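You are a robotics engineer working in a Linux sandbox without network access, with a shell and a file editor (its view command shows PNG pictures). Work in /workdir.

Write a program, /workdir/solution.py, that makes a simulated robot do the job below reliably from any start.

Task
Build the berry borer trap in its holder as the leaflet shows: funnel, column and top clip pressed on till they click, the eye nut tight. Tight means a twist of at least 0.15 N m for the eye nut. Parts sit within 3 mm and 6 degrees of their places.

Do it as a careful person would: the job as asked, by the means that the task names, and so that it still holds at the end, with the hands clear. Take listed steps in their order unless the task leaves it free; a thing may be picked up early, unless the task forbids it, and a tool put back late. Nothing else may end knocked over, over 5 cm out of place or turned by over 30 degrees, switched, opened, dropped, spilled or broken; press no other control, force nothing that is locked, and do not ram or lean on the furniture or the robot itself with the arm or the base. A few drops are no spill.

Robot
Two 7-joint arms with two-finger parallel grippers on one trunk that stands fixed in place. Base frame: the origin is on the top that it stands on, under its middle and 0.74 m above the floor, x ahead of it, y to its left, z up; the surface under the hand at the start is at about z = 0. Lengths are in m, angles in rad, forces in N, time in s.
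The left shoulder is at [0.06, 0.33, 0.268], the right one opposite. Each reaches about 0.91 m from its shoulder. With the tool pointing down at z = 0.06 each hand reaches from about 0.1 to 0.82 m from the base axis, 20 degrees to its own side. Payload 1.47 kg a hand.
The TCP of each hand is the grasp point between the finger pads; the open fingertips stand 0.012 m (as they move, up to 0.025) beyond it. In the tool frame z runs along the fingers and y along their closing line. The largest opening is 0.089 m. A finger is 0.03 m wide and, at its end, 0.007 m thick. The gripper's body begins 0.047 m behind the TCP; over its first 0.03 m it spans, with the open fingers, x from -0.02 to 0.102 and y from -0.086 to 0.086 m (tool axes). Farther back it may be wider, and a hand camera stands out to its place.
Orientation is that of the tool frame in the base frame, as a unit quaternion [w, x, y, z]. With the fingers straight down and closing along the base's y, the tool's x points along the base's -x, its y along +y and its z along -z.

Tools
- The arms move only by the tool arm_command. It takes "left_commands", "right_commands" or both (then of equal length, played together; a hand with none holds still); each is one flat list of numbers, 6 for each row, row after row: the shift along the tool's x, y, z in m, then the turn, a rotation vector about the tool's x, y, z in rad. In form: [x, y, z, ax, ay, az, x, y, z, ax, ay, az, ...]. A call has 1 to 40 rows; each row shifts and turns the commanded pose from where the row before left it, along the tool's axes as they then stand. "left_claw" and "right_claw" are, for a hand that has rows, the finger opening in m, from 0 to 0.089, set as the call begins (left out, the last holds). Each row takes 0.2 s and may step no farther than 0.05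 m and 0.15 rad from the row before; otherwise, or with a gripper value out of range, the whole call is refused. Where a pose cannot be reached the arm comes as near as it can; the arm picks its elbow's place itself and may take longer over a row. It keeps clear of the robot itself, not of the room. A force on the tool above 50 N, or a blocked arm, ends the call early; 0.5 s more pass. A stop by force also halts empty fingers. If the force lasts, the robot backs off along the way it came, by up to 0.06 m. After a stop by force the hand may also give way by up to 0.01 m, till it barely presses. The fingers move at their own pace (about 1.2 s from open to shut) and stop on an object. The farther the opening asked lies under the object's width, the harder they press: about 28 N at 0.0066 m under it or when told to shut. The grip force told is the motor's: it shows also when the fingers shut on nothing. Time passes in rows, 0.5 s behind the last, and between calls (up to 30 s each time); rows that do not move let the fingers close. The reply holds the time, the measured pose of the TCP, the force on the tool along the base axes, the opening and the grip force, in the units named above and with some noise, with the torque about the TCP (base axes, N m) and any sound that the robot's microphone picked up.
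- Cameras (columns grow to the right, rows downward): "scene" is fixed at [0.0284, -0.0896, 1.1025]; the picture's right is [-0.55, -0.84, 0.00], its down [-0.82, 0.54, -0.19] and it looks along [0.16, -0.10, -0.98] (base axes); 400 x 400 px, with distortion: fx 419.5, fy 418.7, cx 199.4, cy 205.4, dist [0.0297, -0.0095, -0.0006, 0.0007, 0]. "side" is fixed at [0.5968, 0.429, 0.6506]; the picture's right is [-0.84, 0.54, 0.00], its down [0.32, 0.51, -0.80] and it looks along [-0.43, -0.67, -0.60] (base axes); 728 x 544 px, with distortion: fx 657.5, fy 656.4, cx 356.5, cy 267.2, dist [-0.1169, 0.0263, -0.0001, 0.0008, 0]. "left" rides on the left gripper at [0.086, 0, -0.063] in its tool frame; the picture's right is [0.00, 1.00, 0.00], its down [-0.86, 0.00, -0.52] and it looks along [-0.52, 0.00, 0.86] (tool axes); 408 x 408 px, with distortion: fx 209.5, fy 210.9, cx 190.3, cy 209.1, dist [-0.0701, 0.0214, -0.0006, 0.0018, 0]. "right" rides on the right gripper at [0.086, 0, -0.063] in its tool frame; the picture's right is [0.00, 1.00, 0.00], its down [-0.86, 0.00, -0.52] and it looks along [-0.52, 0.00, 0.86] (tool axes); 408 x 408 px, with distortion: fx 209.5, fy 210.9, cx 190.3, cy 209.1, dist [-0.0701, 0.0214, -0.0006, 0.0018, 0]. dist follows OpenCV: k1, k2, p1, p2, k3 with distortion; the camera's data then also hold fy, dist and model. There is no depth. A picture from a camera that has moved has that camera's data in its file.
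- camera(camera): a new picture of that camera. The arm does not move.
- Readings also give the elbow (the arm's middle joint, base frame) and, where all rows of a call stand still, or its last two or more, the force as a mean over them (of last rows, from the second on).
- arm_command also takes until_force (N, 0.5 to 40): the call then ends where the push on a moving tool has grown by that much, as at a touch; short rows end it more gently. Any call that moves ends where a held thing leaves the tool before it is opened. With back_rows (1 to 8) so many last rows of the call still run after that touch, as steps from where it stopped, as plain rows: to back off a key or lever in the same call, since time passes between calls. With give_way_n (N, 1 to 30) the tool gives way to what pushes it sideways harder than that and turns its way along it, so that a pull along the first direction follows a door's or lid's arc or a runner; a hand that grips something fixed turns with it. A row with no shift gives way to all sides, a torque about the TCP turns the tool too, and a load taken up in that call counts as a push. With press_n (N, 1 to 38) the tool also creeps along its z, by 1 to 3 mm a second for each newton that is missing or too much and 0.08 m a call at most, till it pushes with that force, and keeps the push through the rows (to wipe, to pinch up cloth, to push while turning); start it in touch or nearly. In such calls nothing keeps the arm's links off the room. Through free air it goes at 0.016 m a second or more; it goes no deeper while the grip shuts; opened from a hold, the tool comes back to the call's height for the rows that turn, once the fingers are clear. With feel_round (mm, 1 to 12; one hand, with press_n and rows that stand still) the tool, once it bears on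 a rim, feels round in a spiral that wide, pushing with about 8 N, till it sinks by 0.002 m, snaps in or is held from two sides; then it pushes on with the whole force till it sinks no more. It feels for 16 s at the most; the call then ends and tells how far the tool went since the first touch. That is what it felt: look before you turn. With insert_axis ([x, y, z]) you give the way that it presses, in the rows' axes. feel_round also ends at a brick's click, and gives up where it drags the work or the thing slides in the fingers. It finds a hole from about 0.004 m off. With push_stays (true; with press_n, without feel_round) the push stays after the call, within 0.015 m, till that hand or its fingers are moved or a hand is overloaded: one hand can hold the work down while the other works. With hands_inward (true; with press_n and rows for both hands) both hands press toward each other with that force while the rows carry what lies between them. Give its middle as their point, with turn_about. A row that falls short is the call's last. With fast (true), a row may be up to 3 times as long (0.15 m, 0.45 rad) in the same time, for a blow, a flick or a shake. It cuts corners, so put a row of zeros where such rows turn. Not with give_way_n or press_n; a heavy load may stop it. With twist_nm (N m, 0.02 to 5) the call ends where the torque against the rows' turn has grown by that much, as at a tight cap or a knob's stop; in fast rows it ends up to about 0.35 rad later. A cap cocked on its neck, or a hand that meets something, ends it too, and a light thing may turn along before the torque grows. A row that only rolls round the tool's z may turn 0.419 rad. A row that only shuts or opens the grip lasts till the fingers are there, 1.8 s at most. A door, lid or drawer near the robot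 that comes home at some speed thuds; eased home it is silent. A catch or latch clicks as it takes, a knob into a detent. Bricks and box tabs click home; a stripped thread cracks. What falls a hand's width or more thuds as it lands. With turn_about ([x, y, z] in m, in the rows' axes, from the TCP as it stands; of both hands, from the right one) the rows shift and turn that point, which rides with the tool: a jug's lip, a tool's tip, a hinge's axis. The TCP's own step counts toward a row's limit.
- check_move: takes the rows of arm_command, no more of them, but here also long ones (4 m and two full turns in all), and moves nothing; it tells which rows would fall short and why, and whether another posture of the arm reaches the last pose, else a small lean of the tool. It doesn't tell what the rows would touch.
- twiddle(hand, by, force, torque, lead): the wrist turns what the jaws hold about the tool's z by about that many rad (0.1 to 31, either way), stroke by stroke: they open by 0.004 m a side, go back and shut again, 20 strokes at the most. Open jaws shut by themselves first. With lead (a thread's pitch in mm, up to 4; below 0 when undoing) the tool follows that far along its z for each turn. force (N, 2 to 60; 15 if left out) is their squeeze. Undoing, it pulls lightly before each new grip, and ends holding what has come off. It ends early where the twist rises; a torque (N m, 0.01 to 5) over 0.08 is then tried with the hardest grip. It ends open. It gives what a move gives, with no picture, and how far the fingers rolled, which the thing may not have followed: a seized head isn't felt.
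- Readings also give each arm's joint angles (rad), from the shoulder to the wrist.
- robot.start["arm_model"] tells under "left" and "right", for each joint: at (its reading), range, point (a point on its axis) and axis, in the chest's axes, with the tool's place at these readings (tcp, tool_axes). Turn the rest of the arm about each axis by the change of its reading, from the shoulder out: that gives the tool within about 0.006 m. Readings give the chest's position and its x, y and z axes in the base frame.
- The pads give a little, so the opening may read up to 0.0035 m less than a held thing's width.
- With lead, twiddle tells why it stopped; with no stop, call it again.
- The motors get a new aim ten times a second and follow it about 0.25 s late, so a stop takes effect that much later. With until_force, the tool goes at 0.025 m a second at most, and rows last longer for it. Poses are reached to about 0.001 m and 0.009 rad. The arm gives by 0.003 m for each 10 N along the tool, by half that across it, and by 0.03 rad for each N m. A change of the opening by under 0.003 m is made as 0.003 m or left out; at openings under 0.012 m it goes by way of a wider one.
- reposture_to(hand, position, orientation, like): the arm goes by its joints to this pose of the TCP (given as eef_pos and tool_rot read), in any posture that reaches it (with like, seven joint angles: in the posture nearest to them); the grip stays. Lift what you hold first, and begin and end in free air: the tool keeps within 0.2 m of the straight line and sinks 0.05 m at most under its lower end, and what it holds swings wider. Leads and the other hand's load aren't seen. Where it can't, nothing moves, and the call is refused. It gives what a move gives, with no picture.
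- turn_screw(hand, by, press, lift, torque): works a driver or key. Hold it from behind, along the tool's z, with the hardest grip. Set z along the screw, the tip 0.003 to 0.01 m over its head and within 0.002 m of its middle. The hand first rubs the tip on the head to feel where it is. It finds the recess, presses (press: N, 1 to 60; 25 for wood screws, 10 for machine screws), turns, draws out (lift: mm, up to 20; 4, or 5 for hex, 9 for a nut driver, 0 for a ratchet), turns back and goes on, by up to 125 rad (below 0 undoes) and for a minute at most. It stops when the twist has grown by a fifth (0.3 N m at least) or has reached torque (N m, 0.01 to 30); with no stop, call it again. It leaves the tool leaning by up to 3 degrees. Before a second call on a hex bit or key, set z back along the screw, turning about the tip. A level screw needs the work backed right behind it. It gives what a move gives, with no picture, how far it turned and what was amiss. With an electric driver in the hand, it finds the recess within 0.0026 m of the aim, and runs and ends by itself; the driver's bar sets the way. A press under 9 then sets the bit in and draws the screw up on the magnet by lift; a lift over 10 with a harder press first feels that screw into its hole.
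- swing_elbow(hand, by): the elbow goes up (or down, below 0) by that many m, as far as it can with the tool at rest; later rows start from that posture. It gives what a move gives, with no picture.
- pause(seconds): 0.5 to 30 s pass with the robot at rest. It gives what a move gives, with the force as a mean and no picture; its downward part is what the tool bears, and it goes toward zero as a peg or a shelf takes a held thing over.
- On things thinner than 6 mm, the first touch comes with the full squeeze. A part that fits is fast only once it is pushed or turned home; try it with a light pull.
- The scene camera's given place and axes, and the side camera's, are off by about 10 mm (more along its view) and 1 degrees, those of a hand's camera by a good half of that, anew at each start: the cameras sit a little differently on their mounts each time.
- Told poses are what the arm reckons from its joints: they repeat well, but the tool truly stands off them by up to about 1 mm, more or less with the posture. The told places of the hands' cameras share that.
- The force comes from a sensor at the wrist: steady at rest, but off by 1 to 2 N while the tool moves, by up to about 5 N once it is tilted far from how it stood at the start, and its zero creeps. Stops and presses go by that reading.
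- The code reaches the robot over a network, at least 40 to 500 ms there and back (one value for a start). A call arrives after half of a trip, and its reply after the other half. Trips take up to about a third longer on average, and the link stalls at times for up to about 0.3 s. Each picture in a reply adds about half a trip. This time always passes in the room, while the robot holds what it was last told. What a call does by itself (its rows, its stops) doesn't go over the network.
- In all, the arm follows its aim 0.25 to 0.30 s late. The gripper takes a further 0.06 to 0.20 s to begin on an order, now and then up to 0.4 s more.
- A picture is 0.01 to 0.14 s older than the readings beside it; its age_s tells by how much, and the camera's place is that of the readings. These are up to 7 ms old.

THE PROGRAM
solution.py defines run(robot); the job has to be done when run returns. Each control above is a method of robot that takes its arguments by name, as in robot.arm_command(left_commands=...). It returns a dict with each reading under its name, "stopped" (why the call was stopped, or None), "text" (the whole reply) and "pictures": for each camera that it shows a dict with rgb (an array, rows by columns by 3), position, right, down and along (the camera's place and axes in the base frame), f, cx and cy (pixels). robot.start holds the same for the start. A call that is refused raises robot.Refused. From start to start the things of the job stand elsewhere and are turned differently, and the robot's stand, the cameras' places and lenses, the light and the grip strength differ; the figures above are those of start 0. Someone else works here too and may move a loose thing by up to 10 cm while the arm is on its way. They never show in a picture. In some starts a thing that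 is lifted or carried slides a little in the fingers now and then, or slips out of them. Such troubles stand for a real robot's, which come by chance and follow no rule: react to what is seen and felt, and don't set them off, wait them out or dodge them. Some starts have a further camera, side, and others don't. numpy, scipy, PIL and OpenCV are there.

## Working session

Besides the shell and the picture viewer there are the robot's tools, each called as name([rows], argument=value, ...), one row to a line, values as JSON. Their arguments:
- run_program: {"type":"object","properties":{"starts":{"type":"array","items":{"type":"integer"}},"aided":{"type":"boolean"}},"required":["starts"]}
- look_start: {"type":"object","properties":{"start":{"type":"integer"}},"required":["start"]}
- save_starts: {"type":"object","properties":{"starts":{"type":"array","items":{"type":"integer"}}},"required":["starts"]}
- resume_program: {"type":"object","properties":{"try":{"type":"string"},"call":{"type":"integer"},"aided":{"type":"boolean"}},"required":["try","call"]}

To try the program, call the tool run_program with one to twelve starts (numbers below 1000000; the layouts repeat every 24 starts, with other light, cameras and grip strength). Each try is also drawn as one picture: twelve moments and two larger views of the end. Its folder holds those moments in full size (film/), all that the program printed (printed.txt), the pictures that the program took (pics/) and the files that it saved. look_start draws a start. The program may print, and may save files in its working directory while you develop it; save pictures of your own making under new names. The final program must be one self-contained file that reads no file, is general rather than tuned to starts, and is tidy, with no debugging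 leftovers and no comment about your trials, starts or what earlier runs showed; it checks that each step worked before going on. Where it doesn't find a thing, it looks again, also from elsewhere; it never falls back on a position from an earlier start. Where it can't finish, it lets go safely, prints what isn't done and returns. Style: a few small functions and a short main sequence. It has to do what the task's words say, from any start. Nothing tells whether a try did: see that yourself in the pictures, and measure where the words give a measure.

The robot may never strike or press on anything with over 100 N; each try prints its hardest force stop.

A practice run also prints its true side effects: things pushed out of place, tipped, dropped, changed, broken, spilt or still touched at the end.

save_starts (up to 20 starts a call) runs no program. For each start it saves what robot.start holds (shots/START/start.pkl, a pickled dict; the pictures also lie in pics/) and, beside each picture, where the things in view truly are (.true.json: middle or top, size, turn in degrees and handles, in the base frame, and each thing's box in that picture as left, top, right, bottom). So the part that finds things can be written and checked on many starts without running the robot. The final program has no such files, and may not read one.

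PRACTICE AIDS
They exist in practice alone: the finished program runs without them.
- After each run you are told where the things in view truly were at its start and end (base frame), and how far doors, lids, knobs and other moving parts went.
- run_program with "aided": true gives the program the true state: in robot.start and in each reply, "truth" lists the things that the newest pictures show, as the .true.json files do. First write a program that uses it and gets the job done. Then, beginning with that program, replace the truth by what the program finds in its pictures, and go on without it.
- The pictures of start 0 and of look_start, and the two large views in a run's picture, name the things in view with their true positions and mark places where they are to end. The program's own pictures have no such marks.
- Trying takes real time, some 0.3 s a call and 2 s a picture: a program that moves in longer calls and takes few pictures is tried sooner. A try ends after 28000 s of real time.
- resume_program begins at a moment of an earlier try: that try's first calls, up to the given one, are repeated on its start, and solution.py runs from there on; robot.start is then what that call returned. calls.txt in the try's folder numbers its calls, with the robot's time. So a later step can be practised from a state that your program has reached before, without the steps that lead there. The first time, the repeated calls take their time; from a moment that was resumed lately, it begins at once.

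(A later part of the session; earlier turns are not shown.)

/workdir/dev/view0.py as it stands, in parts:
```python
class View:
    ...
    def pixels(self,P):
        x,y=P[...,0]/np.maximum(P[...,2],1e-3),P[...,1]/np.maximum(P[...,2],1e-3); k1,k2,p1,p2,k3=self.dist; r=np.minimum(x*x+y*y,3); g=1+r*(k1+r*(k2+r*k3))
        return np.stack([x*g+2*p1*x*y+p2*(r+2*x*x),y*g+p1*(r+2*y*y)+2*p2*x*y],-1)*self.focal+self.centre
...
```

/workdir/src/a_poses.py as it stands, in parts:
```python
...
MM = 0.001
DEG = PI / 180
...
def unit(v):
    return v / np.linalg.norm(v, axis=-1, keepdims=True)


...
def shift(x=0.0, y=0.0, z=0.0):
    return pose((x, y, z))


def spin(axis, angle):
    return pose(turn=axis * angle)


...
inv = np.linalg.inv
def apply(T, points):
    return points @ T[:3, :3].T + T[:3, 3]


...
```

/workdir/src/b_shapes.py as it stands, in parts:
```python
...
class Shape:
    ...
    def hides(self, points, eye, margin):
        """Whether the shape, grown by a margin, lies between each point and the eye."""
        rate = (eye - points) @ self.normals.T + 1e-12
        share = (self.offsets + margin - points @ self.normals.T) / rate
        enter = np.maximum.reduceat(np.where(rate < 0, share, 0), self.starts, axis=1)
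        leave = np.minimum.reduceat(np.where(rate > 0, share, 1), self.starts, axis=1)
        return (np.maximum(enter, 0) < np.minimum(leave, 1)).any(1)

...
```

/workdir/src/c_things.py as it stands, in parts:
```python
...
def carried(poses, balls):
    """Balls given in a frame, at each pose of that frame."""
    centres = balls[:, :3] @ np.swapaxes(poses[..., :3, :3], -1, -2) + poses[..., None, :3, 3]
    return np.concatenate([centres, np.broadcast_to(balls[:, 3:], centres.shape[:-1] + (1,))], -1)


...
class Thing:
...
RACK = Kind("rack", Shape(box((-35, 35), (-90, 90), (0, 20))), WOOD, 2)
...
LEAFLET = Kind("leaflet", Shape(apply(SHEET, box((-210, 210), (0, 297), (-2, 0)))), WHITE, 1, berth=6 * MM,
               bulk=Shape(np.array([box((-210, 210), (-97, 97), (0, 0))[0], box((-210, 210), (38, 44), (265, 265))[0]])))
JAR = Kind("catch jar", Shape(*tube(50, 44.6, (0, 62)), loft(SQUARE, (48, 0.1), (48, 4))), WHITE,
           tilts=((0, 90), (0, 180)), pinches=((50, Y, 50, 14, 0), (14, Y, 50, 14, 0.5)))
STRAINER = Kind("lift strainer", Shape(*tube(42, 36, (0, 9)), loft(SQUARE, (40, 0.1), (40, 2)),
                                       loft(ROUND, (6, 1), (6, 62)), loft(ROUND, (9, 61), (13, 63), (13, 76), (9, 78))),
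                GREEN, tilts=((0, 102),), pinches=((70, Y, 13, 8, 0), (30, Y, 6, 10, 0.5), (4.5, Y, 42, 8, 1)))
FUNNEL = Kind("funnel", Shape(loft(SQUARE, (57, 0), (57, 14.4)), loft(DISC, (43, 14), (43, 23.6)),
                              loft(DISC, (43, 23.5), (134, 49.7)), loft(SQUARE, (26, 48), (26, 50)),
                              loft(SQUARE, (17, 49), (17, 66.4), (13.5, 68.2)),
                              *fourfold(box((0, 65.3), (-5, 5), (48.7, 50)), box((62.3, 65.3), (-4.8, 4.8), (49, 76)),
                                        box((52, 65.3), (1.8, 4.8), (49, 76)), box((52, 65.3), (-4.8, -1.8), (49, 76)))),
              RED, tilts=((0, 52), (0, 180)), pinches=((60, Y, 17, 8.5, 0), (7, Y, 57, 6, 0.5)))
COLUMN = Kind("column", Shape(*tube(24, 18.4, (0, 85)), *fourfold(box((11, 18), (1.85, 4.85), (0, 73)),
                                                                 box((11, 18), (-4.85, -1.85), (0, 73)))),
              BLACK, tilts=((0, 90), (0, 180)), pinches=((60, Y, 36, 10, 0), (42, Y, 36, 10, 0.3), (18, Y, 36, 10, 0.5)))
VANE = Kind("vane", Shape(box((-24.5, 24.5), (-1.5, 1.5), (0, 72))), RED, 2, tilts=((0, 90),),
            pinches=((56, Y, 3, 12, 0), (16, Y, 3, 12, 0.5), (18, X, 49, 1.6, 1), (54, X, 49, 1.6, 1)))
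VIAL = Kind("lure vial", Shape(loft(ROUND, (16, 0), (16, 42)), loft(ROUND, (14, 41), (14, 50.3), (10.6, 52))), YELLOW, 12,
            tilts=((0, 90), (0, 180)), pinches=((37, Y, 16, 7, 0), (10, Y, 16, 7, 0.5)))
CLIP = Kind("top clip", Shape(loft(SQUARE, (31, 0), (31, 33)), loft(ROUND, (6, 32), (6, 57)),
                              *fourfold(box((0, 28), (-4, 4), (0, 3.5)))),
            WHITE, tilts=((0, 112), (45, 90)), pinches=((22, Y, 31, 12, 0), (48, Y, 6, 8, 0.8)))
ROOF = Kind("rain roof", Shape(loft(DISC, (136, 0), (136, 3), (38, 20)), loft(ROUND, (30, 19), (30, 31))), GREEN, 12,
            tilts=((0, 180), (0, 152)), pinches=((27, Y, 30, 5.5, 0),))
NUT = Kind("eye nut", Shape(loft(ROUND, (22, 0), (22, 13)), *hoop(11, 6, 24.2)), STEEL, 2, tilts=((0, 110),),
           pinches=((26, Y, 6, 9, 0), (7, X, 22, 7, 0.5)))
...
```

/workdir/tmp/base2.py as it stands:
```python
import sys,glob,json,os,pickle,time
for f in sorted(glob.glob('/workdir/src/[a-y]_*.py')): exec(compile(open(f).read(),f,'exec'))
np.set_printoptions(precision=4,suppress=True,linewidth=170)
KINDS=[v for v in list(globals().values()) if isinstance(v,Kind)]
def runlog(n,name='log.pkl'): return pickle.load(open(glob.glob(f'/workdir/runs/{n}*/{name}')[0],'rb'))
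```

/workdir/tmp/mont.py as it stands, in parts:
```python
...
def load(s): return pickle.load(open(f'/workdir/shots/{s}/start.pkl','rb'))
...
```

run_program(starts=[0,2,8,10,12,19,21,29,30,31], aided=true)

```text
start 0: the program ran to its end; ended at 33 s after 19 calls; force stops 0; side effects: none; picture: runs/018_start0/film.png
truly, at the start (base frame, m): catch jar middle [0.076, -0.177, 0.031], turned -82.0 degrees; lift strainer middle [0.363, -0.137, 0.039], turned -136.0 degrees; trap vane middle [0.261, -0.43, 0.04], turned -92.0 degrees; trap vane middle [0.297, -0.431, 0.04], turned -92.0 degrees; trap vane middle [0.333, -0.432, 0.04], turned -92.0 degrees; trap vane middle [0.369, -0.434, 0.04], turned -92.0 degrees; lure vial middle [0.215, -0.116, 0.026], turned -127.0 degrees; rain roof middle [0.27, -0.628, 0.016], turned 155.0 degrees; trap funnel middle [0.296, 0.083, 0.038], turned 99.0 degrees; slotted column middle [0.392, -0.321, 0.018], turned 104.0 degrees; top clip middle [0.189, -0.304, 0.029], turned -143.0 degrees; eye nut middle [0.247, -0.065, 0.008], turned 54.0 degrees; leaflet middle [0.579, -0.318, 0.133], turned -103.0 degrees
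truly, at the end (base frame, m): catch jar middle [0.076, -0.177, 0.031], turned -82.0 degrees; lift strainer middle [0.363, -0.137, 0.039], turned -136.0 degrees; trap vane middle [0.261, -0.43, 0.04], turned -92.0 degrees; trap vane middle [0.297, -0.431, 0.04], turned -92.0 degrees; trap vane middle [0.333, -0.432, 0.04], turned -92.0 degrees; trap vane middle [0.369, -0.434, 0.04], turned -92.0 degrees; lure vial middle [0.215, -0.116, 0.026], turned -127.0 degrees; rain roof middle [0.27, -0.628, 0.016], turned 155.0 degrees; trap funnel middle [0.296, 0.083, 0.038], turned 99.0 degrees; slotted column middle [0.392, -0.321, 0.018], turned 104.0 degrees; top clip middle [0.189, -0.304, 0.029], turned -143.0 degrees; eye nut middle [0.247, -0.065, 0.008], turned 54.0 degrees; leaflet middle [0.579, -0.318, 0.133], turned -103.0 degrees

start 2: the program ran to its end; ended at 36 s after 19 calls; force stops 0; side effects: none; picture: runs/018_start2/film.png
truly, at the start (base frame, m): catch jar middle [0.054, 0.123, 0.031], turned -124.0 degrees; lift strainer middle [0.231, -0.133, 0.039], turned -46.0 degrees; trap vane middle [0.271, -0.454, 0.04], turned -91.0 degrees; trap vane middle [0.307, -0.454, 0.04], turned -91.0 degrees; trap vane middle [0.343, -0.455, 0.04], turned -91.0 degrees; trap vane middle [0.379, -0.456, 0.04], turned -91.0 degrees; lure vial middle [0.222, -0.247, 0.026], turned 33.0 degrees; rain roof middle [0.307, -0.609, 0.016], turned 71.0 degrees; trap funnel middle [0.374, 0.024, 0.038], turned -143.0 degrees; slotted column middle [0.386, -0.335, 0.018], turned -73.0 degrees; top clip middle [0.41, -0.201, 0.029], turned -16.0 degrees; eye nut middle [0.085, 0.03, 0.008], turned 1.0 degrees; leaflet middle [0.599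, -0.317, 0.133], turned -83.0 degrees
truly, at the end (base frame, m): catch jar middle [0.054, 0.123, 0.031], turned -124.0 degrees; lift strainer middle [0.231, -0.133, 0.039], turned -46.0 degrees; trap vane middle [0.271, -0.454, 0.04], turned -91.0 degrees; trap vane middle [0.307, -0.454, 0.04], turned -91.0 degrees; trap vane middle [0.343, -0.455, 0.04], turned -91.0 degrees; trap vane middle [0.379, -0.456, 0.04], turned -91.0 degrees; lure vial middle [0.222, -0.247, 0.026], turned 33.0 degrees; rain roof middle [0.307, -0.609, 0.016], turned 71.0 degrees; trap funnel middle [0.374, 0.024, 0.038], turned -143.0 degrees; slotted column middle [0.386, -0.335, 0.018], turned -73.0 degrees; top clip middle [0.41, -0.201, 0.029], turned -16.0 degrees; eye nut middle [0.085, 0.03, 0.008], turned 1.0 degrees; leaflet middle [0.599, -0.317, 0.133], turned -83.0 degrees

start 8: the program ran to its end; ended at 33 s after 19 calls; force stops 0; side effects: none; picture: runs/018_start8/film.png
truly, at the start (base frame, m): catch jar middle [0.159, -0.126, 0.031], turned -108.0 degrees; lift strainer middle [-0.006, 0.178, 0.039], turned 160.0 degrees; trap vane middle [0.434, -0.274, 0.04], turned -39.0 degrees; trap vane middle [0.456, -0.246, 0.04], turned -39.0 degrees; trap vane middle [0.479, -0.218, 0.04], turned -39.0 degrees; trap vane middle [0.502, -0.19, 0.04], turned -39.0 degrees; lure vial middle [0.097, -0.067, 0.026], turned 56.0 degrees; rain roof middle [0.609, -0.349, 0.016], turned -151.0 degrees; trap funnel middle [0.124, 0.095, 0.038], turned -72.0 degrees; slotted column middle [0.228, -0.409, 0.018], turned 76.0 degrees; top clip middle [0.354, -0.215, 0.029], turned 73.0 degrees; eye nut middle [-0.008, -0.216, 0.008], turned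 96.0 degrees; leaflet middle [0.55, 0.035, 0.133], turned -37.0 degrees
truly, at the end (base frame, m): catch jar middle [0.159, -0.126, 0.031], turned -108.0 degrees; lift strainer middle [-0.006, 0.178, 0.039], turned 160.0 degrees; trap vane middle [0.434, -0.274, 0.04], turned -39.0 degrees; trap vane middle [0.456, -0.246, 0.04], turned -39.0 degrees; trap vane middle [0.479, -0.218, 0.04], turned -39.0 degrees; trap vane middle [0.502, -0.19, 0.04], turned -39.0 degrees; lure vial middle [0.097, -0.067, 0.026], turned 56.0 degrees; rain roof middle [0.609, -0.349, 0.016], turned -151.0 degrees; trap funnel middle [0.124, 0.095, 0.038], turned -72.0 degrees; slotted column middle [0.228, -0.409, 0.018], turned 76.0 degrees; top clip middle [0.354, -0.215, 0.029], turned 73.0 degrees; eye nut middle [-0.008, -0.216, 0.008], turned 96.0 degrees; leaflet middle [0.55, 0.035, 0.133], turned -37.0 degrees

start 10: the program ran to its end; ended at 36 s after 19 calls; force stops 0; side effects: none; picture: runs/018_start10/film.png
truly, at the start (base frame, m): catch jar middle [0.227, -0.034, 0.031], turned 130.0 degrees; lift strainer middle [0.25, -0.311, 0.039], turned 85.0 degrees; trap vane middle [0.243, -0.395, 0.04], turned -89.0 degrees; trap vane middle [0.279, -0.394, 0.04], turned -89.0 degrees; trap vane middle [0.315, -0.393, 0.04], turned -89.0 degrees; trap vane middle [0.351, -0.392, 0.04], turned -89.0 degrees; lure vial middle [0.163, -0.575, 0.026], turned -48.0 degrees; rain roof middle [0.473, -0.501, 0.016], turned -82.0 degrees; trap funnel middle [0.243, 0.094, 0.038], turned 87.0 degrees; slotted column middle [0.371, -0.222, 0.018], turned -179.0 degrees; top clip middle [0.129, -0.076, 0.029], turned 109.0 degrees; eye nut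 middle [0.028, 0.077, 0.008], turned 0.0 degrees; leaflet middle [0.544, -0.179, 0.133], turned -84.0 degrees
truly, at the end (base frame, m): catch jar middle [0.227, -0.034, 0.031], turned 130.0 degrees; lift strainer middle [0.25, -0.311, 0.039], turned 85.0 degrees; trap vane middle [0.243, -0.395, 0.04], turned -89.0 degrees; trap vane middle [0.279, -0.394, 0.04], turned -89.0 degrees; trap vane middle [0.315, -0.393, 0.04], turned -89.0 degrees; trap vane middle [0.351, -0.392, 0.04], turned -89.0 degrees; lure vial middle [0.163, -0.575, 0.026], turned -48.0 degrees; rain roof middle [0.473, -0.501, 0.016], turned -82.0 degrees; trap funnel middle [0.243, 0.094, 0.038], turned 87.0 degrees; slotted column middle [0.371, -0.222, 0.018], turned -179.0 degrees; top clip middle [0.129, -0.076, 0.029], turned 109.0 degrees; eye nut middle [0.028, 0.077, 0.008], turned 0.0 degrees; leaflet middle [0.544, -0.179, 0.133], turned -84.0 degrees

start 12: the program ran to its end; ended at 35 s after 19 calls; force stops 0; side effects: none; picture: runs/018_start12/film.png
truly, at the start (base frame, m): catch jar middle [0.252, -0.399, 0.031], turned -25.0 degrees; lift strainer middle [-0.051, -0.082, 0.039], turned 120.0 degrees; trap vane middle [0.462, -0.382, 0.04], turned -44.0 degrees; trap vane middle [0.487, -0.356, 0.04], turned -44.0 degrees; trap vane middle [0.512, -0.33, 0.04], turned -44.0 degrees; trap vane middle [0.537, -0.305, 0.04], turned -44.0 degrees; lure vial middle [0.382, -0.322, 0.026], turned -44.0 degrees; rain roof middle [0.565, -0.603, 0.016], turned -39.0 degrees; trap funnel middle [0.225, -0.064, 0.038], turned 71.0 degrees; slotted column middle [0.371, -0.496, 0.018], turned 120.0 degrees; top clip middle [0.467, -0.196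, 0.029], turned 134.0 degrees; eye nut middle [0.064, -0.123, 0.008], turned 102.0 degrees; leaflet middle [0.462, 0.057, 0.133], turned -41.0 degrees
truly, at the end (base frame, m): catch jar middle [0.252, -0.399, 0.031], turned -25.0 degrees; lift strainer middle [-0.051, -0.082, 0.039], turned 120.0 degrees; trap vane middle [0.462, -0.382, 0.04], turned -44.0 degrees; trap vane middle [0.487, -0.356, 0.04], turned -44.0 degrees; trap vane middle [0.512, -0.33, 0.04], turned -44.0 degrees; trap vane middle [0.537, -0.305, 0.04], turned -44.0 degrees; lure vial middle [0.382, -0.322, 0.026], turned -44.0 degrees; rain roof middle [0.565, -0.603, 0.016], turned -39.0 degrees; trap funnel middle [0.225, -0.064, 0.038], turned 71.0 degrees; slotted column middle [0.371, -0.496, 0.018], turned 120.0 degrees; top clip middle [0.467, -0.196, 0.029], turned 134.0 degrees; eye nut middle [0.064, -0.123, 0.008], turned 102.0 degrees; leaflet middle [0.462, 0.057, 0.133], turned -41.0 degrees

start 19: the program ran to its end; ended at 35 s after 19 calls; force stops 0; side effects: none; picture: runs/018_start19/film.png
truly, at the start (base frame, m): catch jar middle [0.423, -0.217, 0.031], turned -54.0 degrees; lift strainer middle [0.141, -0.089, 0.039], turned -77.0 degrees; trap vane middle [0.496, -0.304, 0.04], turned -39.0 degrees; trap vane middle [0.518, -0.275, 0.04], turned -39.0 degrees; trap vane middle [0.541, -0.247, 0.04], turned -39.0 degrees; trap vane middle [0.564, -0.219, 0.04], turned -39.0 degrees; lure vial middle [0.57, -0.159, 0.026], turned 142.0 degrees; rain roof middle [0.433, -0.41, 0.016], turned 28.0 degrees; trap funnel middle [0.07, 0.126, 0.038], turned 125.0 degrees; slotted column middle [0.472, -0.116, 0.018], turned 20.0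 degrees; top clip middle [0.691, -0.337, 0.029], turned -160.0 degrees; eye nut middle [0.356, -0.047, 0.008], turned -60.0 degrees; leaflet middle [0.524, 0.063, 0.133], turned -40.0 degrees
truly, at the end (base frame, m): catch jar middle [0.423, -0.217, 0.031], turned -54.0 degrees; lift strainer middle [0.141, -0.089, 0.039], turned -77.0 degrees; trap vane middle [0.496, -0.304, 0.04], turned -39.0 degrees; trap vane middle [0.518, -0.275, 0.04], turned -39.0 degrees; trap vane middle [0.541, -0.247, 0.04], turned -39.0 degrees; trap vane middle [0.564, -0.219, 0.04], turned -39.0 degrees; lure vial middle [0.57, -0.159, 0.026], turned 142.0 degrees; rain roof middle [0.433, -0.41, 0.016], turned 28.0 degrees; trap funnel middle [0.07, 0.126, 0.038], turned 125.0 degrees; slotted column middle [0.472, -0.116, 0.018], turned 20.0 degrees; top clip middle [0.691, -0.337, 0.029], turned -160.0 degrees; eye nut middle [0.356, -0.047, 0.008], turned -60.0 degrees; leaflet middle [0.524, 0.063, 0.133], turned -40.0 degrees

start 21: the program ran to its end; ended at 34 s after 19 calls; force stops 0; side effects: none; picture: runs/018_start21/film.png
truly, at the start (base frame, m): catch jar middle [0.404, -0.216, 0.031], turned 92.0 degrees; lift strainer middle [0.215, -0.078, 0.039], turned 106.0 degrees; trap vane middle [0.71, -0.064, 0.04], turned -3.0 degrees; trap vane middle [0.712, -0.028, 0.04], turned -3.0 degrees; trap vane middle [0.714, 0.008, 0.04], turned -3.0 degrees; trap vane middle [0.716, 0.044, 0.04], turned -3.0 degrees; lure vial middle [0.38, -0.043, 0.026], turned 167.0 degrees; rain roof middle [0.868, -0.231, 0.016], turned -103.0 degrees; trap funnel middle [0.265, 0.169, 0.038], turned 79.0 degrees; slotted column middle [0.7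, -0.186, 0.018], turned -20.0 degrees; top clip middle [0.42, -0.141, 0.029], turned -92.0 degrees; eye nut middle [0.049, -0.192, 0.008], turned 8.0 degrees; leaflet middle [0.624, 0.211, 0.133], turned -11.0 degrees
truly, at the end (base frame, m): catch jar middle [0.404, -0.216, 0.031], turned 92.0 degrees; lift strainer middle [0.215, -0.078, 0.039], turned 106.0 degrees; trap vane middle [0.71, -0.064, 0.04], turned -3.0 degrees; trap vane middle [0.712, -0.028, 0.04], turned -3.0 degrees; trap vane middle [0.714, 0.008, 0.04], turned -3.0 degrees; trap vane middle [0.716, 0.044, 0.04], turned -3.0 degrees; lure vial middle [0.38, -0.043, 0.026], turned 167.0 degrees; rain roof middle [0.868, -0.231, 0.016], turned -103.0 degrees; trap funnel middle [0.265, 0.169, 0.038], turned 79.0 degrees; slotted column middle [0.7, -0.186, 0.018], turned -20.0 degrees; top clip middle [0.42, -0.141, 0.029], turned -92.0 degrees; eye nut middle [0.049, -0.192, 0.008], turned 8.0 degrees; leaflet middle [0.624, 0.211, 0.133], turned -11.0 degrees

start 29: the program ran to its end; ended at 37 s after 19 calls; force stops 0; side effects: none; picture: runs/018_start29/film.png
truly, at the start (base frame, m): catch jar middle [0.19, -0.197, 0.031], turned -80.0 degrees; lift strainer middle [0.048, -0.189, 0.039], turned -82.0 degrees; trap vane middle [0.288, -0.468, 0.04], turned -90.0 degrees; trap vane middle [0.324, -0.468, 0.04], turned -90.0 degrees; trap vane middle [0.36, -0.468, 0.04], turned -90.0 degrees; trap vane middle [0.396, -0.468, 0.04], turned -90.0 degrees; lure vial middle [0.106, -0.489, 0.026], turned 74.0 degrees; rain roof middle [0.361, -0.666, 0.016], turned 164.0 degrees; trap funnel middle [0.271, 0.038, 0.038], turned -84.0 degrees; slotted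 column middle [0.479, -0.356, 0.018], turned 87.0 degrees; top clip middle [0.296, -0.131, 0.029], turned -178.0 degrees; eye nut middle [0.401, 0.154, 0.008], turned -86.0 degrees; leaflet middle [0.612, -0.237, 0.133], turned -86.0 degrees
truly, at the end (base frame, m): catch jar middle [0.19, -0.197, 0.031], turned -80.0 degrees; lift strainer middle [0.048, -0.189, 0.039], turned -82.0 degrees; trap vane middle [0.288, -0.468, 0.04], turned -90.0 degrees; trap vane middle [0.324, -0.468, 0.04], turned -90.0 degrees; trap vane middle [0.36, -0.468, 0.04], turned -90.0 degrees; trap vane middle [0.396, -0.468, 0.04], turned -90.0 degrees; lure vial middle [0.106, -0.489, 0.026], turned 74.0 degrees; rain roof middle [0.361, -0.666, 0.016], turned 164.0 degrees; trap funnel middle [0.271, 0.038, 0.038], turned -84.0 degrees; slotted column middle [0.479, -0.356, 0.018], turned 87.0 degrees; top clip middle [0.296, -0.131, 0.029], turned -178.0 degrees; eye nut middle [0.401, 0.154, 0.008], turned -86.0 degrees; leaflet middle [0.612, -0.237, 0.133], turned -86.0 degrees

start 30: the program ran to its end; ended at 37 s after 19 calls; force stops 0; side effects: none; picture: runs/018_start30/film.png
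truly, at the start (base frame, m): catch jar middle [0.183, -0.251, 0.031], turned 171.0 degrees; lift strainer middle [0.349, 0.252, 0.039], turned -137.0 degrees; trap vane middle [0.245, -0.379, 0.04], turned -91.0 degrees; trap vane middle [0.281, -0.379, 0.04], turned -91.0 degrees; trap vane middle [0.317, -0.38, 0.04], turned -91.0 degrees; trap vane middle [0.353, -0.381, 0.04], turned -91.0 degrees; lure vial middle [0.171, -0.194, 0.026], turned -71.0 degrees; rain roof middle [0.203, -0.543, 0.016], turned 175.0 degrees; trap funnel middle [0.201, 0.076, 0.038], turned -128.0 degrees; slotted column middle [0.386, -0.199, 0.018], turned 156.0 degrees; top clip middle [0.103, -0.1, 0.029], turned -48.0 degrees; eye nut middle [0.432, 0.069, 0.008], turned 37.0 degrees; leaflet middle [0.601, -0.125, 0.133], turned -101.0 degrees
truly, at the end (base frame, m): catch jar middle [0.183, -0.251, 0.031], turned 171.0 degrees; lift strainer middle [0.349, 0.252, 0.039], turned -137.0 degrees; trap vane middle [0.245, -0.379, 0.04], turned -91.0 degrees; trap vane middle [0.281, -0.379, 0.04], turned -91.0 degrees; trap vane middle [0.317, -0.38, 0.04], turned -91.0 degrees; trap vane middle [0.353, -0.381, 0.04], turned -91.0 degrees; lure vial middle [0.171, -0.194, 0.026], turned -71.0 degrees; rain roof middle [0.203, -0.543, 0.016], turned 175.0 degrees; trap funnel middle [0.201, 0.076, 0.038], turned -128.0 degrees; slotted column middle [0.386, -0.199, 0.018], turned 156.0 degrees; top clip middle [0.103, -0.1, 0.029], turned -48.0 degrees; eye nut middle [0.432, 0.069, 0.008], turned 37.0 degrees; leaflet middle [0.601, -0.125, 0.133], turned -101.0 degrees

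start 31: the program ran to its end; ended at 35 s after 19 calls; force stops 0; side effects: none; picture: runs/018_start31/film.png
truly, at the start (base frame, m): catch jar middle [0.124, -0.118, 0.031], turned 156.0 degrees; lift strainer middle [0.397, -0.086, 0.039], turned 30.0 degrees; trap vane middle [0.309, -0.225, 0.04], turned -85.0 degrees; trap vane middle [0.345, -0.222, 0.04], turned -85.0 degrees; trap vane middle [0.381, -0.219, 0.04], turned -85.0 degrees; trap vane middle [0.417, -0.216, 0.04], turned -85.0 degrees; lure vial middle [0.169, -0.053, 0.026], turned 99.0 degrees; rain roof middle [0.3, -0.366, 0.016], turned 55.0 degrees; trap funnel middle [0.269, 0.106, 0.038], turned 118.0 degrees; slotted column middle [0.404, 0.191, 0.018], turned 68.0 degrees; top clip middle [0.158, -0.223, 0.029], turned 47.0 degrees; eye nut middle [0.086, 0.067, 0.008], turned -86.0 degrees; leaflet middle [0.616, -0.065, 0.133], turned -79.0 degrees
truly, at the end (base frame, m): catch jar middle [0.124, -0.118, 0.031], turned 156.0 degrees; lift strainer middle [0.397, -0.086, 0.039], turned 30.0 degrees; trap vane middle [0.309, -0.225, 0.04], turned -85.0 degrees; trap vane middle [0.345, -0.222, 0.04], turned -85.0 degrees; trap vane middle [0.381, -0.219, 0.04], turned -85.0 degrees; trap vane middle [0.417, -0.216, 0.04], turned -85.0 degrees; lure vial middle [0.169, -0.053, 0.026], turned 99.0 degrees; rain roof middle [0.3, -0.366, 0.016], turned 55.0 degrees; trap funnel middle [0.269, 0.106, 0.038], turned 118.0 degrees; slotted column middle [0.404, 0.191, 0.018], turned 68.0 degrees; top clip middle [0.158, -0.223, 0.029], turned 47.0 degrees; eye nut middle [0.086, 0.067, 0.008], turned -86.0 degrees
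```

```bash
cd /workdir; cat runs/018*/printed.txt; ls -l --time-style=full-iso runs/018*/log.pkl | awk '{print $7,$9}'
```

```text
13:34:53.090913300 runs/018_start0/log.pkl
13:34:57.952919962 runs/018_start10/log.pkl
13:34:33.492918792 runs/018_start12/log.pkl
13:34:57.648919947 runs/018_start19/log.pkl
13:35:10.828920577 runs/018_start2/log.pkl
13:34:33.748918804 runs/018_start21/log.pkl
13:34:52.312919692 runs/018_start29/log.pkl
13:34:32.544918747 runs/018_start30/log.pkl
13:34:35.558559975 runs/018_start31/log.pkl
13:35:16.124920830 runs/018_start8/log.pkl
```

```bash
cd /workdir; cat > tmp/pan.py <<'E'
exec(open('/workdir/tmp/base2.py').read())
L=pickle.load(open(f'runs/018_start{sys.argv[1]}/log.pkl','rb'))
ims=[cv2.resize(e['pic']['rgb'][:,:,::-1],(408,408)) for e in L]
cv2.imwrite('/tmp/a.png',np.vstack([np.hstack(ims[i:i+3]) for i in (0,3,6)]))
E
python3 tmp/pan.py 12
```

```text
(no output)
```

View /tmp/a.png

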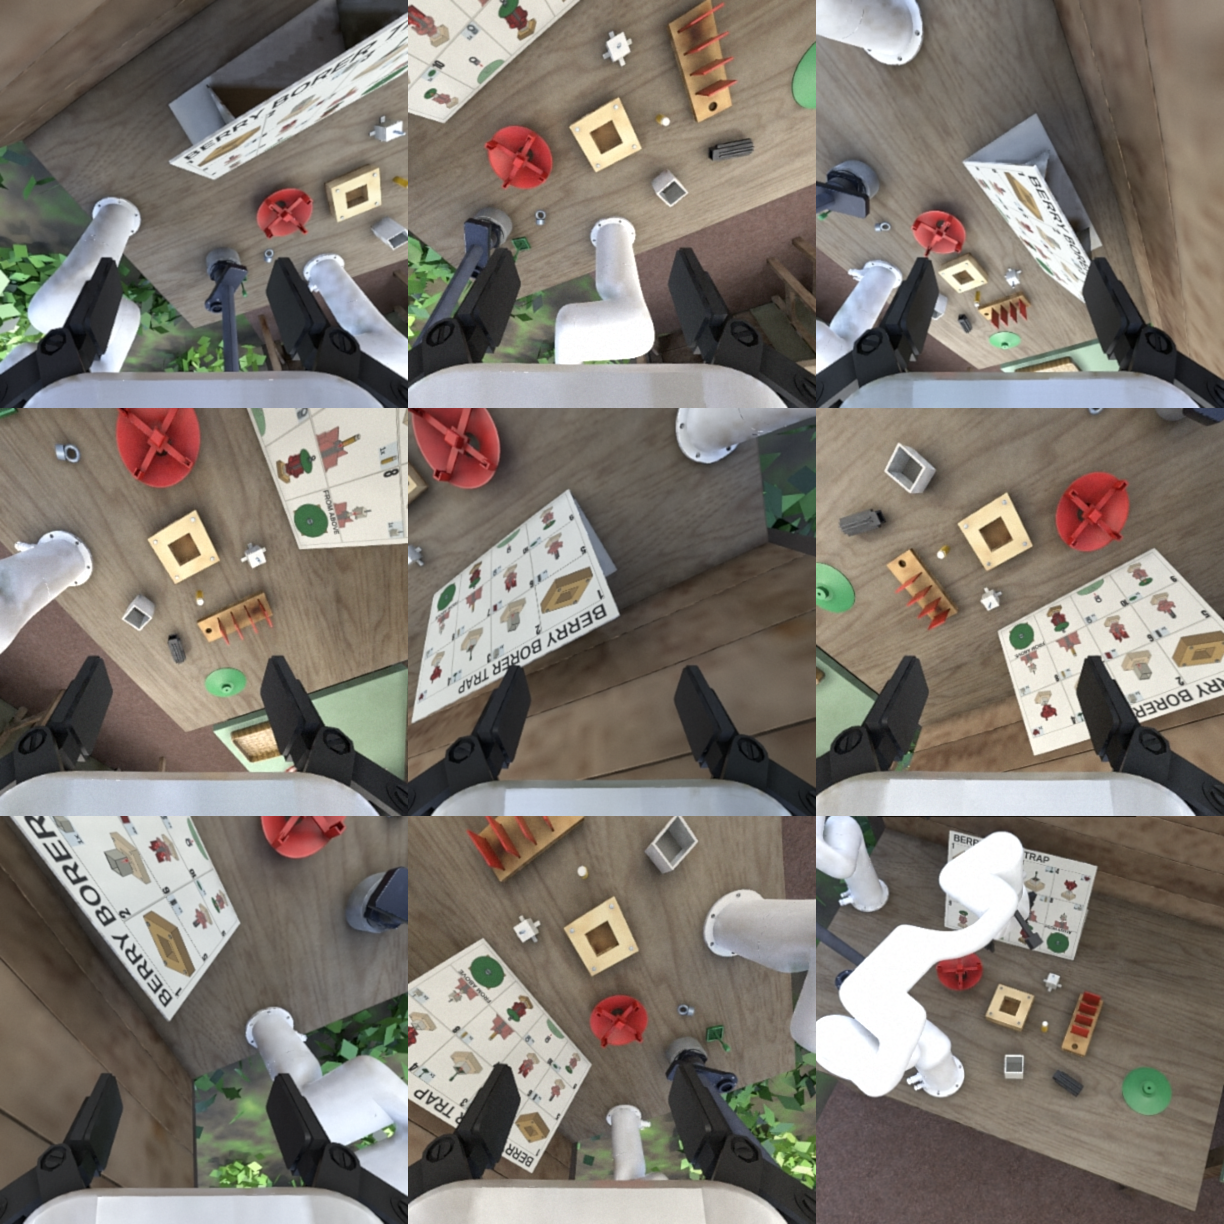

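```bash
cd /workdir; cat > src/d_sight.py <<'E'


# ---------------------------------------------------------------- sight

class Slack:
    """How far a pose may be off, along and about the axes of a frame, and the correction found so far."""

    def __init__(self, metres, degrees):
        self.spread = np.r_[np.broadcast_to(metres, 3), np.broadcast_to(degrees, 3) * DEG]
        self.found = np.zeros(6)

    @property
    def pose(self):
        return pose(self.found[:3], self.found[3:])


def sample(image, pixels):
    """The image's values at some pixels, interpolated."""
    flat = pixels.reshape(-1, pixels.shape[-2], 2).astype(np.float32)
    values = cv2.remap(image, flat, None, cv2.INTER_LINEAR, borderMode=cv2.BORDER_REPLICATE)
    return values.reshape(pixels.shape[:-1] + image.shape[2:])


class View:
    """A picture, with the robot as it stood."""

    def __init__(self, picture, mount, robot_balls):
        self.picture = picture
        self.image = cv2.GaussianBlur(picture["rgb"].astype(np.float32), (0, 0), 0.6)
        self.told = pose(picture["position"], Rotation.from_matrix(
            np.c_[picture["right"], picture["down"], picture["along"]]).as_matrix())
        self.lens = np.array([[picture["f"], 0, picture["cx"]], [0, picture["fy"], picture["cy"]], [0, 0, 1]])
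        self.distortion = np.array(picture["dist"], float)
        self.mount, self.drift = mount, Slack(0.5 * MM, 0.1)
        grid = np.mgrid[1.5:self.image.shape[0]:4, 1.5:self.image.shape[1]:4][::-1].transpose(1, 2, 0)
        rays = cv2.undistortPoints(grid.reshape(-1, 1, 2), self.lens, self.distortion).reshape(grid.shape)
        self.rays = unit(np.dstack([rays, np.ones(grid.shape[:2])]))
        balls = carried(inv(self.told @ mount.pose), robot_balls)
        along = self.rays @ balls[:, :3].T
        struck = (along > 0) & ((balls[:, :3] ** 2).sum(1) - along ** 2 < (balls[:, 3] + MM) ** 2)
        self.robot_depth = np.where(struck, along, 9).min(-1)

    @property
    def pose(self):
        return self.told @ self.mount.pose @ self.drift.pose

    def project(self, points):
        """The pixels of some points, and whether the picture shows them unhidden by the robot."""
        local = apply(inv(self.pose), points)
        x, y = (local[..., i] / np.maximum(local[..., 2], MM) for i in (0, 1))
        k1, k2, p1, p2, k3 = self.distortion
        r = np.minimum(x * x + y * y, 3)
        gain = 1 + r * (k1 + r * (k2 + r * k3))
        u = (x * gain + 2 * p1 * x * y + p2 * (r + 2 * x * x)) * self.lens[0, 0] + self.lens[0, 2]
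        v = (y * gain + 2 * p2 * x * y + p1 * (r + 2 * y * y)) * self.lens[1, 1] + self.lens[1, 2]
        shown = (local[..., 2] > 0.02) & (u > 2) & (v > 2) & (u < self.image.shape[1] - 3) & (v < self.image.shape[0] - 3)
        depth = self.robot_depth[(v * shown / 4).astype(int), (u * shown / 4).astype(int)]
        return np.stack([u, v], -1), shown & (np.linalg.norm(local, axis=-1) < depth)
E
cat > dev/truth.py <<'E'
# things from the true state (development only)
def truth_things(entries):
    K={k.name:k for k in (JAR,STRAINER,FUNNEL,COLUMN,VANE,VIAL,CLIP,ROOF,NUT,LEAFLET)}
    alias={'trap vane':'vane','trap funnel':'funnel','slotted column':'column'}
    seen={}
    for t in entries: seen[t['name'],tuple(t['centre']) if t['name']=='trap vane' else 0]=t
    out=[]
    for t in seen.values():
        k=K.get(alias.get(t['name'],t['name']))
        if k is None: continue
        T=pose(t['centre'],Z*t['yaw']*DEG)
        if k is COLUMN: T=T@spin(Y,t['tilt']*DEG)@shift(z=-0.0425)
        elif k is NUT: T=T@spin(X,t['tilt']*DEG)@shift(z=-0.019); T[2,3]-=0.0004
        else: T[2,3]=t['foot_top_z'][0]
        out.append(Thing(k,T))
    v=[t for t in out if t.kind is VANE]
    if len(v)==4:
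        P=np.array([t.pose[:3,3] for t in v]); c=P.mean(0); d=unit(np.linalg.svd(P-c)[2][0]); lf=[t for t in out if t.kind is LEAFLET]
        if d@(lf[0].pose[:3,1] if lf else X)<0: d=-d
        out.append(Thing(RACK,pose((c-0.018*d)*[1,1,0],np.c_[np.cross(d,Z),d,Z])))
    return out
def shot_truth(n):
    n={4:52,36:60}.get(n,n)
    n=n if os.path.isdir(f'/workdir/shots/{n}') else {4:52}.get(n%24,n%24)
    return truth_things([t for f in glob.glob(f'/workdir/shots/{n}/pics/*.true.json') for t in json.load(open(f))['things']])
E
cat > tmp/col.py <<'E'
exec(open('/workdir/tmp/base2.py').read()); exec(open('/workdir/dev/truth.py').read())
D={}; tabs=[]
for f in sorted(glob.glob('runs/01[78]_*/log.pkl')):
    L=pickle.load(open(f,'rb')); th=truth_things([t for e in L for t in e['truth']])
    for e in L:
        v=View(e['pic'],Slack(0,0),e['hands'])
        g=np.stack(np.meshgrid(np.arange(0.05,0.55,0.02),np.arange(-0.5,0.2,0.02),[0]),-1).reshape(-1,3)
        uv,ok=v.project(g); lf=[t for t in th if t.kind is LEAFLET][0]; Ti=inv(lf.pose)
        ok&=~LEAFLET.bulk.hides(apply(Ti,g),apply(Ti,v.pose[:3,3]),0.01)
        if ok.sum()<20: continue
        tab=np.median(sample(v.image,uv[ok]),0); tabs.append((f[5:16],e['cam'],tab))
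        for t in th:
            P=apply(t.pose,t.kind.shape.filling); uv,ok=v.project(P)
            if t.kind is not LEAFLET: ok&=~LEAFLET.bulk.hides(apply(Ti,P),apply(Ti,v.pose[:3,3]),0.01)
            if ok.mean()>0.7 and np.linalg.norm(t.middle-v.pose[:3,3])<(1.3 if e['cam']=='scene' else 0.62): D.setdefault(t.kind.name,[]).append(np.log((sample(v.image,uv[ok])+8)/(tab+8)))
        D.setdefault('table',[]).append(np.log((sample(v.image,v.project(g)[0][v.project(g)[1]&~LEAFLET.bulk.hides(apply(Ti,g),apply(Ti,v.pose[:3,3]),0.01)])+8)/(tab+8))[::10])
T=np.array([t[2] for t in tabs]); print(np.percentile(T,[0,10,50,90,100],axis=0)); print(np.percentile(np.log(T[:,[0,2]]/T[:,[1]]),[0,10,50,90,100],axis=0))
im=np.zeros((400*2,1600,3),np.uint8)+40
for i,(k,d) in enumerate(D.items()):
    d=np.vstack(d); F=np.c_[d.mean(1),d[:,0]-d[:,1],(d[:,0]+d[:,1])/2-d[:,2]]
    print(f'{k:14}',len(d),*[np.round(np.percentile(F[:,j],[10,25,50,75,90]),2) for j in range(3)])
E
python3 tmp/col.py
```

```text
Traceback (most recent call last):
  File "/workdir/tmp/col.py", line 8, in <module>
    uv,ok=v.project(g); lf=[t for t in th if t.kind is LEAFLET][0]; Ti=inv(lf.pose)
                           ~~~~~~~~~~~~~~~~~~~~~~~~~~~~~~~~~~~~^^^
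IndexError: list index out of range
```

```bash
cd /workdir; sed -i "s/th=truth_things(\[t for e in L for t in e\['truth'\]\])/th=shot_truth(int(f.split('start')[1].split('\/')[0]))/" tmp/col.py; python3 - <<'E'
exec(open('/workdir/tmp/base2.py').read()); exec(open('/workdir/dev/truth.py').read())
for n in range(24): 
    th=shot_truth(n); 
    if len(th)!=14: print(n,len(th),[t.kind.name for t in th])
L=pickle.load(open('runs/018_start0/log.pkl','rb')); print([[t['name'][-4:] for t in e['truth']] for e in L])
E
python3 tmp/col.py
```

```text
[[' jar', 'iner', 'vane', 'vane', 'vane', 'vane', 'vial', 'roof', 'nnel', 'lumn', 'clip', ' nut', 'flet'], [' jar', 'iner', 'vane', 'vane', 'vane', 'vane', 'vial', 'roof', 'nnel', 'lumn', 'clip', ' nut', 'flet'], [' jar', 'iner', 'vane', 'vane', 'vane', 'vane', 'vial', 'roof', 'nnel', 'lumn', 'clip', ' nut', 'flet'], [' jar', 'iner', 'vane', 'vane', 'vane', 'vane', 'vial', 'roof', 'nnel', 'lumn', 'clip', ' nut', 'flet'], [' jar', 'iner', 'vane', 'vane', 'vane', 'vane', 'vial', 'roof', 'nnel', 'lumn', 'clip', ' nut', 'flet'], [' jar', 'iner', 'vane', 'vane', 'vane', 'vane', 'vial', 'roof', 'nnel', 'lumn', 'clip', ' nut', 'flet'], [' jar', 'iner', 'vane', 'vane', 'vane', 'vane', 'vial', 'roof', 'nnel', 'lumn', 'clip', ' nut', 'flet'], [' jar', 'iner', 'vane', 'vane', 'vane', 'vane', 'vial', 'roof', 'nnel', 'lumn', 'clip', ' nut', 'flet'], [' jar', 'iner', 'vane', 'vane', 'vane', 'vane', 'vial', 'roof', 'nnel', 'lumn', 'clip', ' nut', 'flet']]
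[[ 85.8936  76.1215  63.2335]
 [ 96.2427  86.341   74.6236]
 [113.5268 103.1006  91.3702]
 [132.1997 118.5666 104.6935]
 [146.1351 132.045  119.7951]]
[[ 0.0171 -0.2128]
 [ 0.0778 -0.1779]
 [ 0.1043 -0.13  ]
 [ 0.1524 -0.0812]
 [ 0.2017 -0.0598]]
catch jar      3455 [-0.24 -0.08  0.16  0.38  0.54] [-0.13 -0.12 -0.1  -0.07 -0.04] [-0.21 -0.18 -0.15 -0.11 -0.06]
lift strainer  3400 [-0.59 -0.48 -0.35 -0.18 -0.05] [-0.61 -0.55 -0.46 -0.26 -0.08] [-0.1  -0.08 -0.05 -0.02  0.01]
lure vial      3399 [-0.41 -0.22  0.01  0.4   0.68] [-0.09 -0.06 -0.    0.05  0.09] [-0.15 -0.06  0.07  0.35  0.73]
funnel         4461 [-0.84 -0.65 -0.43 -0.22 -0.08] [0.6  0.72 0.85 0.97 1.09] [0.19 0.24 0.3  0.37 0.45]
column         2992 [-0.86 -0.71 -0.55 -0.39 -0.25] [-0.15 -0.13 -0.11 -0.08 -0.03] [-0.26 -0.24 -0.2  -0.16 -0.05]
top clip       3510 [0.02 0.31 0.65 0.76 0.8 ] [-0.13 -0.12 -0.11 -0.09 -0.06] [-0.21 -0.19 -0.17 -0.15 -0.09]
eye nut        3883 [-0.28 -0.14  0.02  0.25  0.44] [-0.21 -0.19 -0.16 -0.1  -0.04] [-0.36 -0.32 -0.28 -0.17 -0.05]
table          5848 [-0.3  -0.12 -0.    0.09  0.22] [-0.07 -0.03 -0.01  0.01  0.08] [-0.07 -0.03 -0.01  0.01  0.13]
vane           9903 [-0.64 -0.44 -0.18 -0.02  0.11] [0.1  0.17 0.35 0.55 0.72] [0.14 0.24 0.31 0.42 0.53]
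rain roof      1199 [-0.22 -0.11  0.01  0.13  0.2 ] [-0.7  -0.66 -0.57 -0.5  -0.46] [-0.08 -0.07 -0.05 -0.03 -0.01]
rack           2383 [-0.6  -0.37 -0.11  0.08  0.26] [0.07 0.1  0.15 0.34 0.57] [0.18 0.23 0.27 0.35 0.46]
leaflet        1970 [0.06 0.37 0.58 0.63 0.66] [-0.13 -0.11 -0.09 -0.07 -0.01] [-0.15 -0.13 -0.12 -0.09 -0.01]
```

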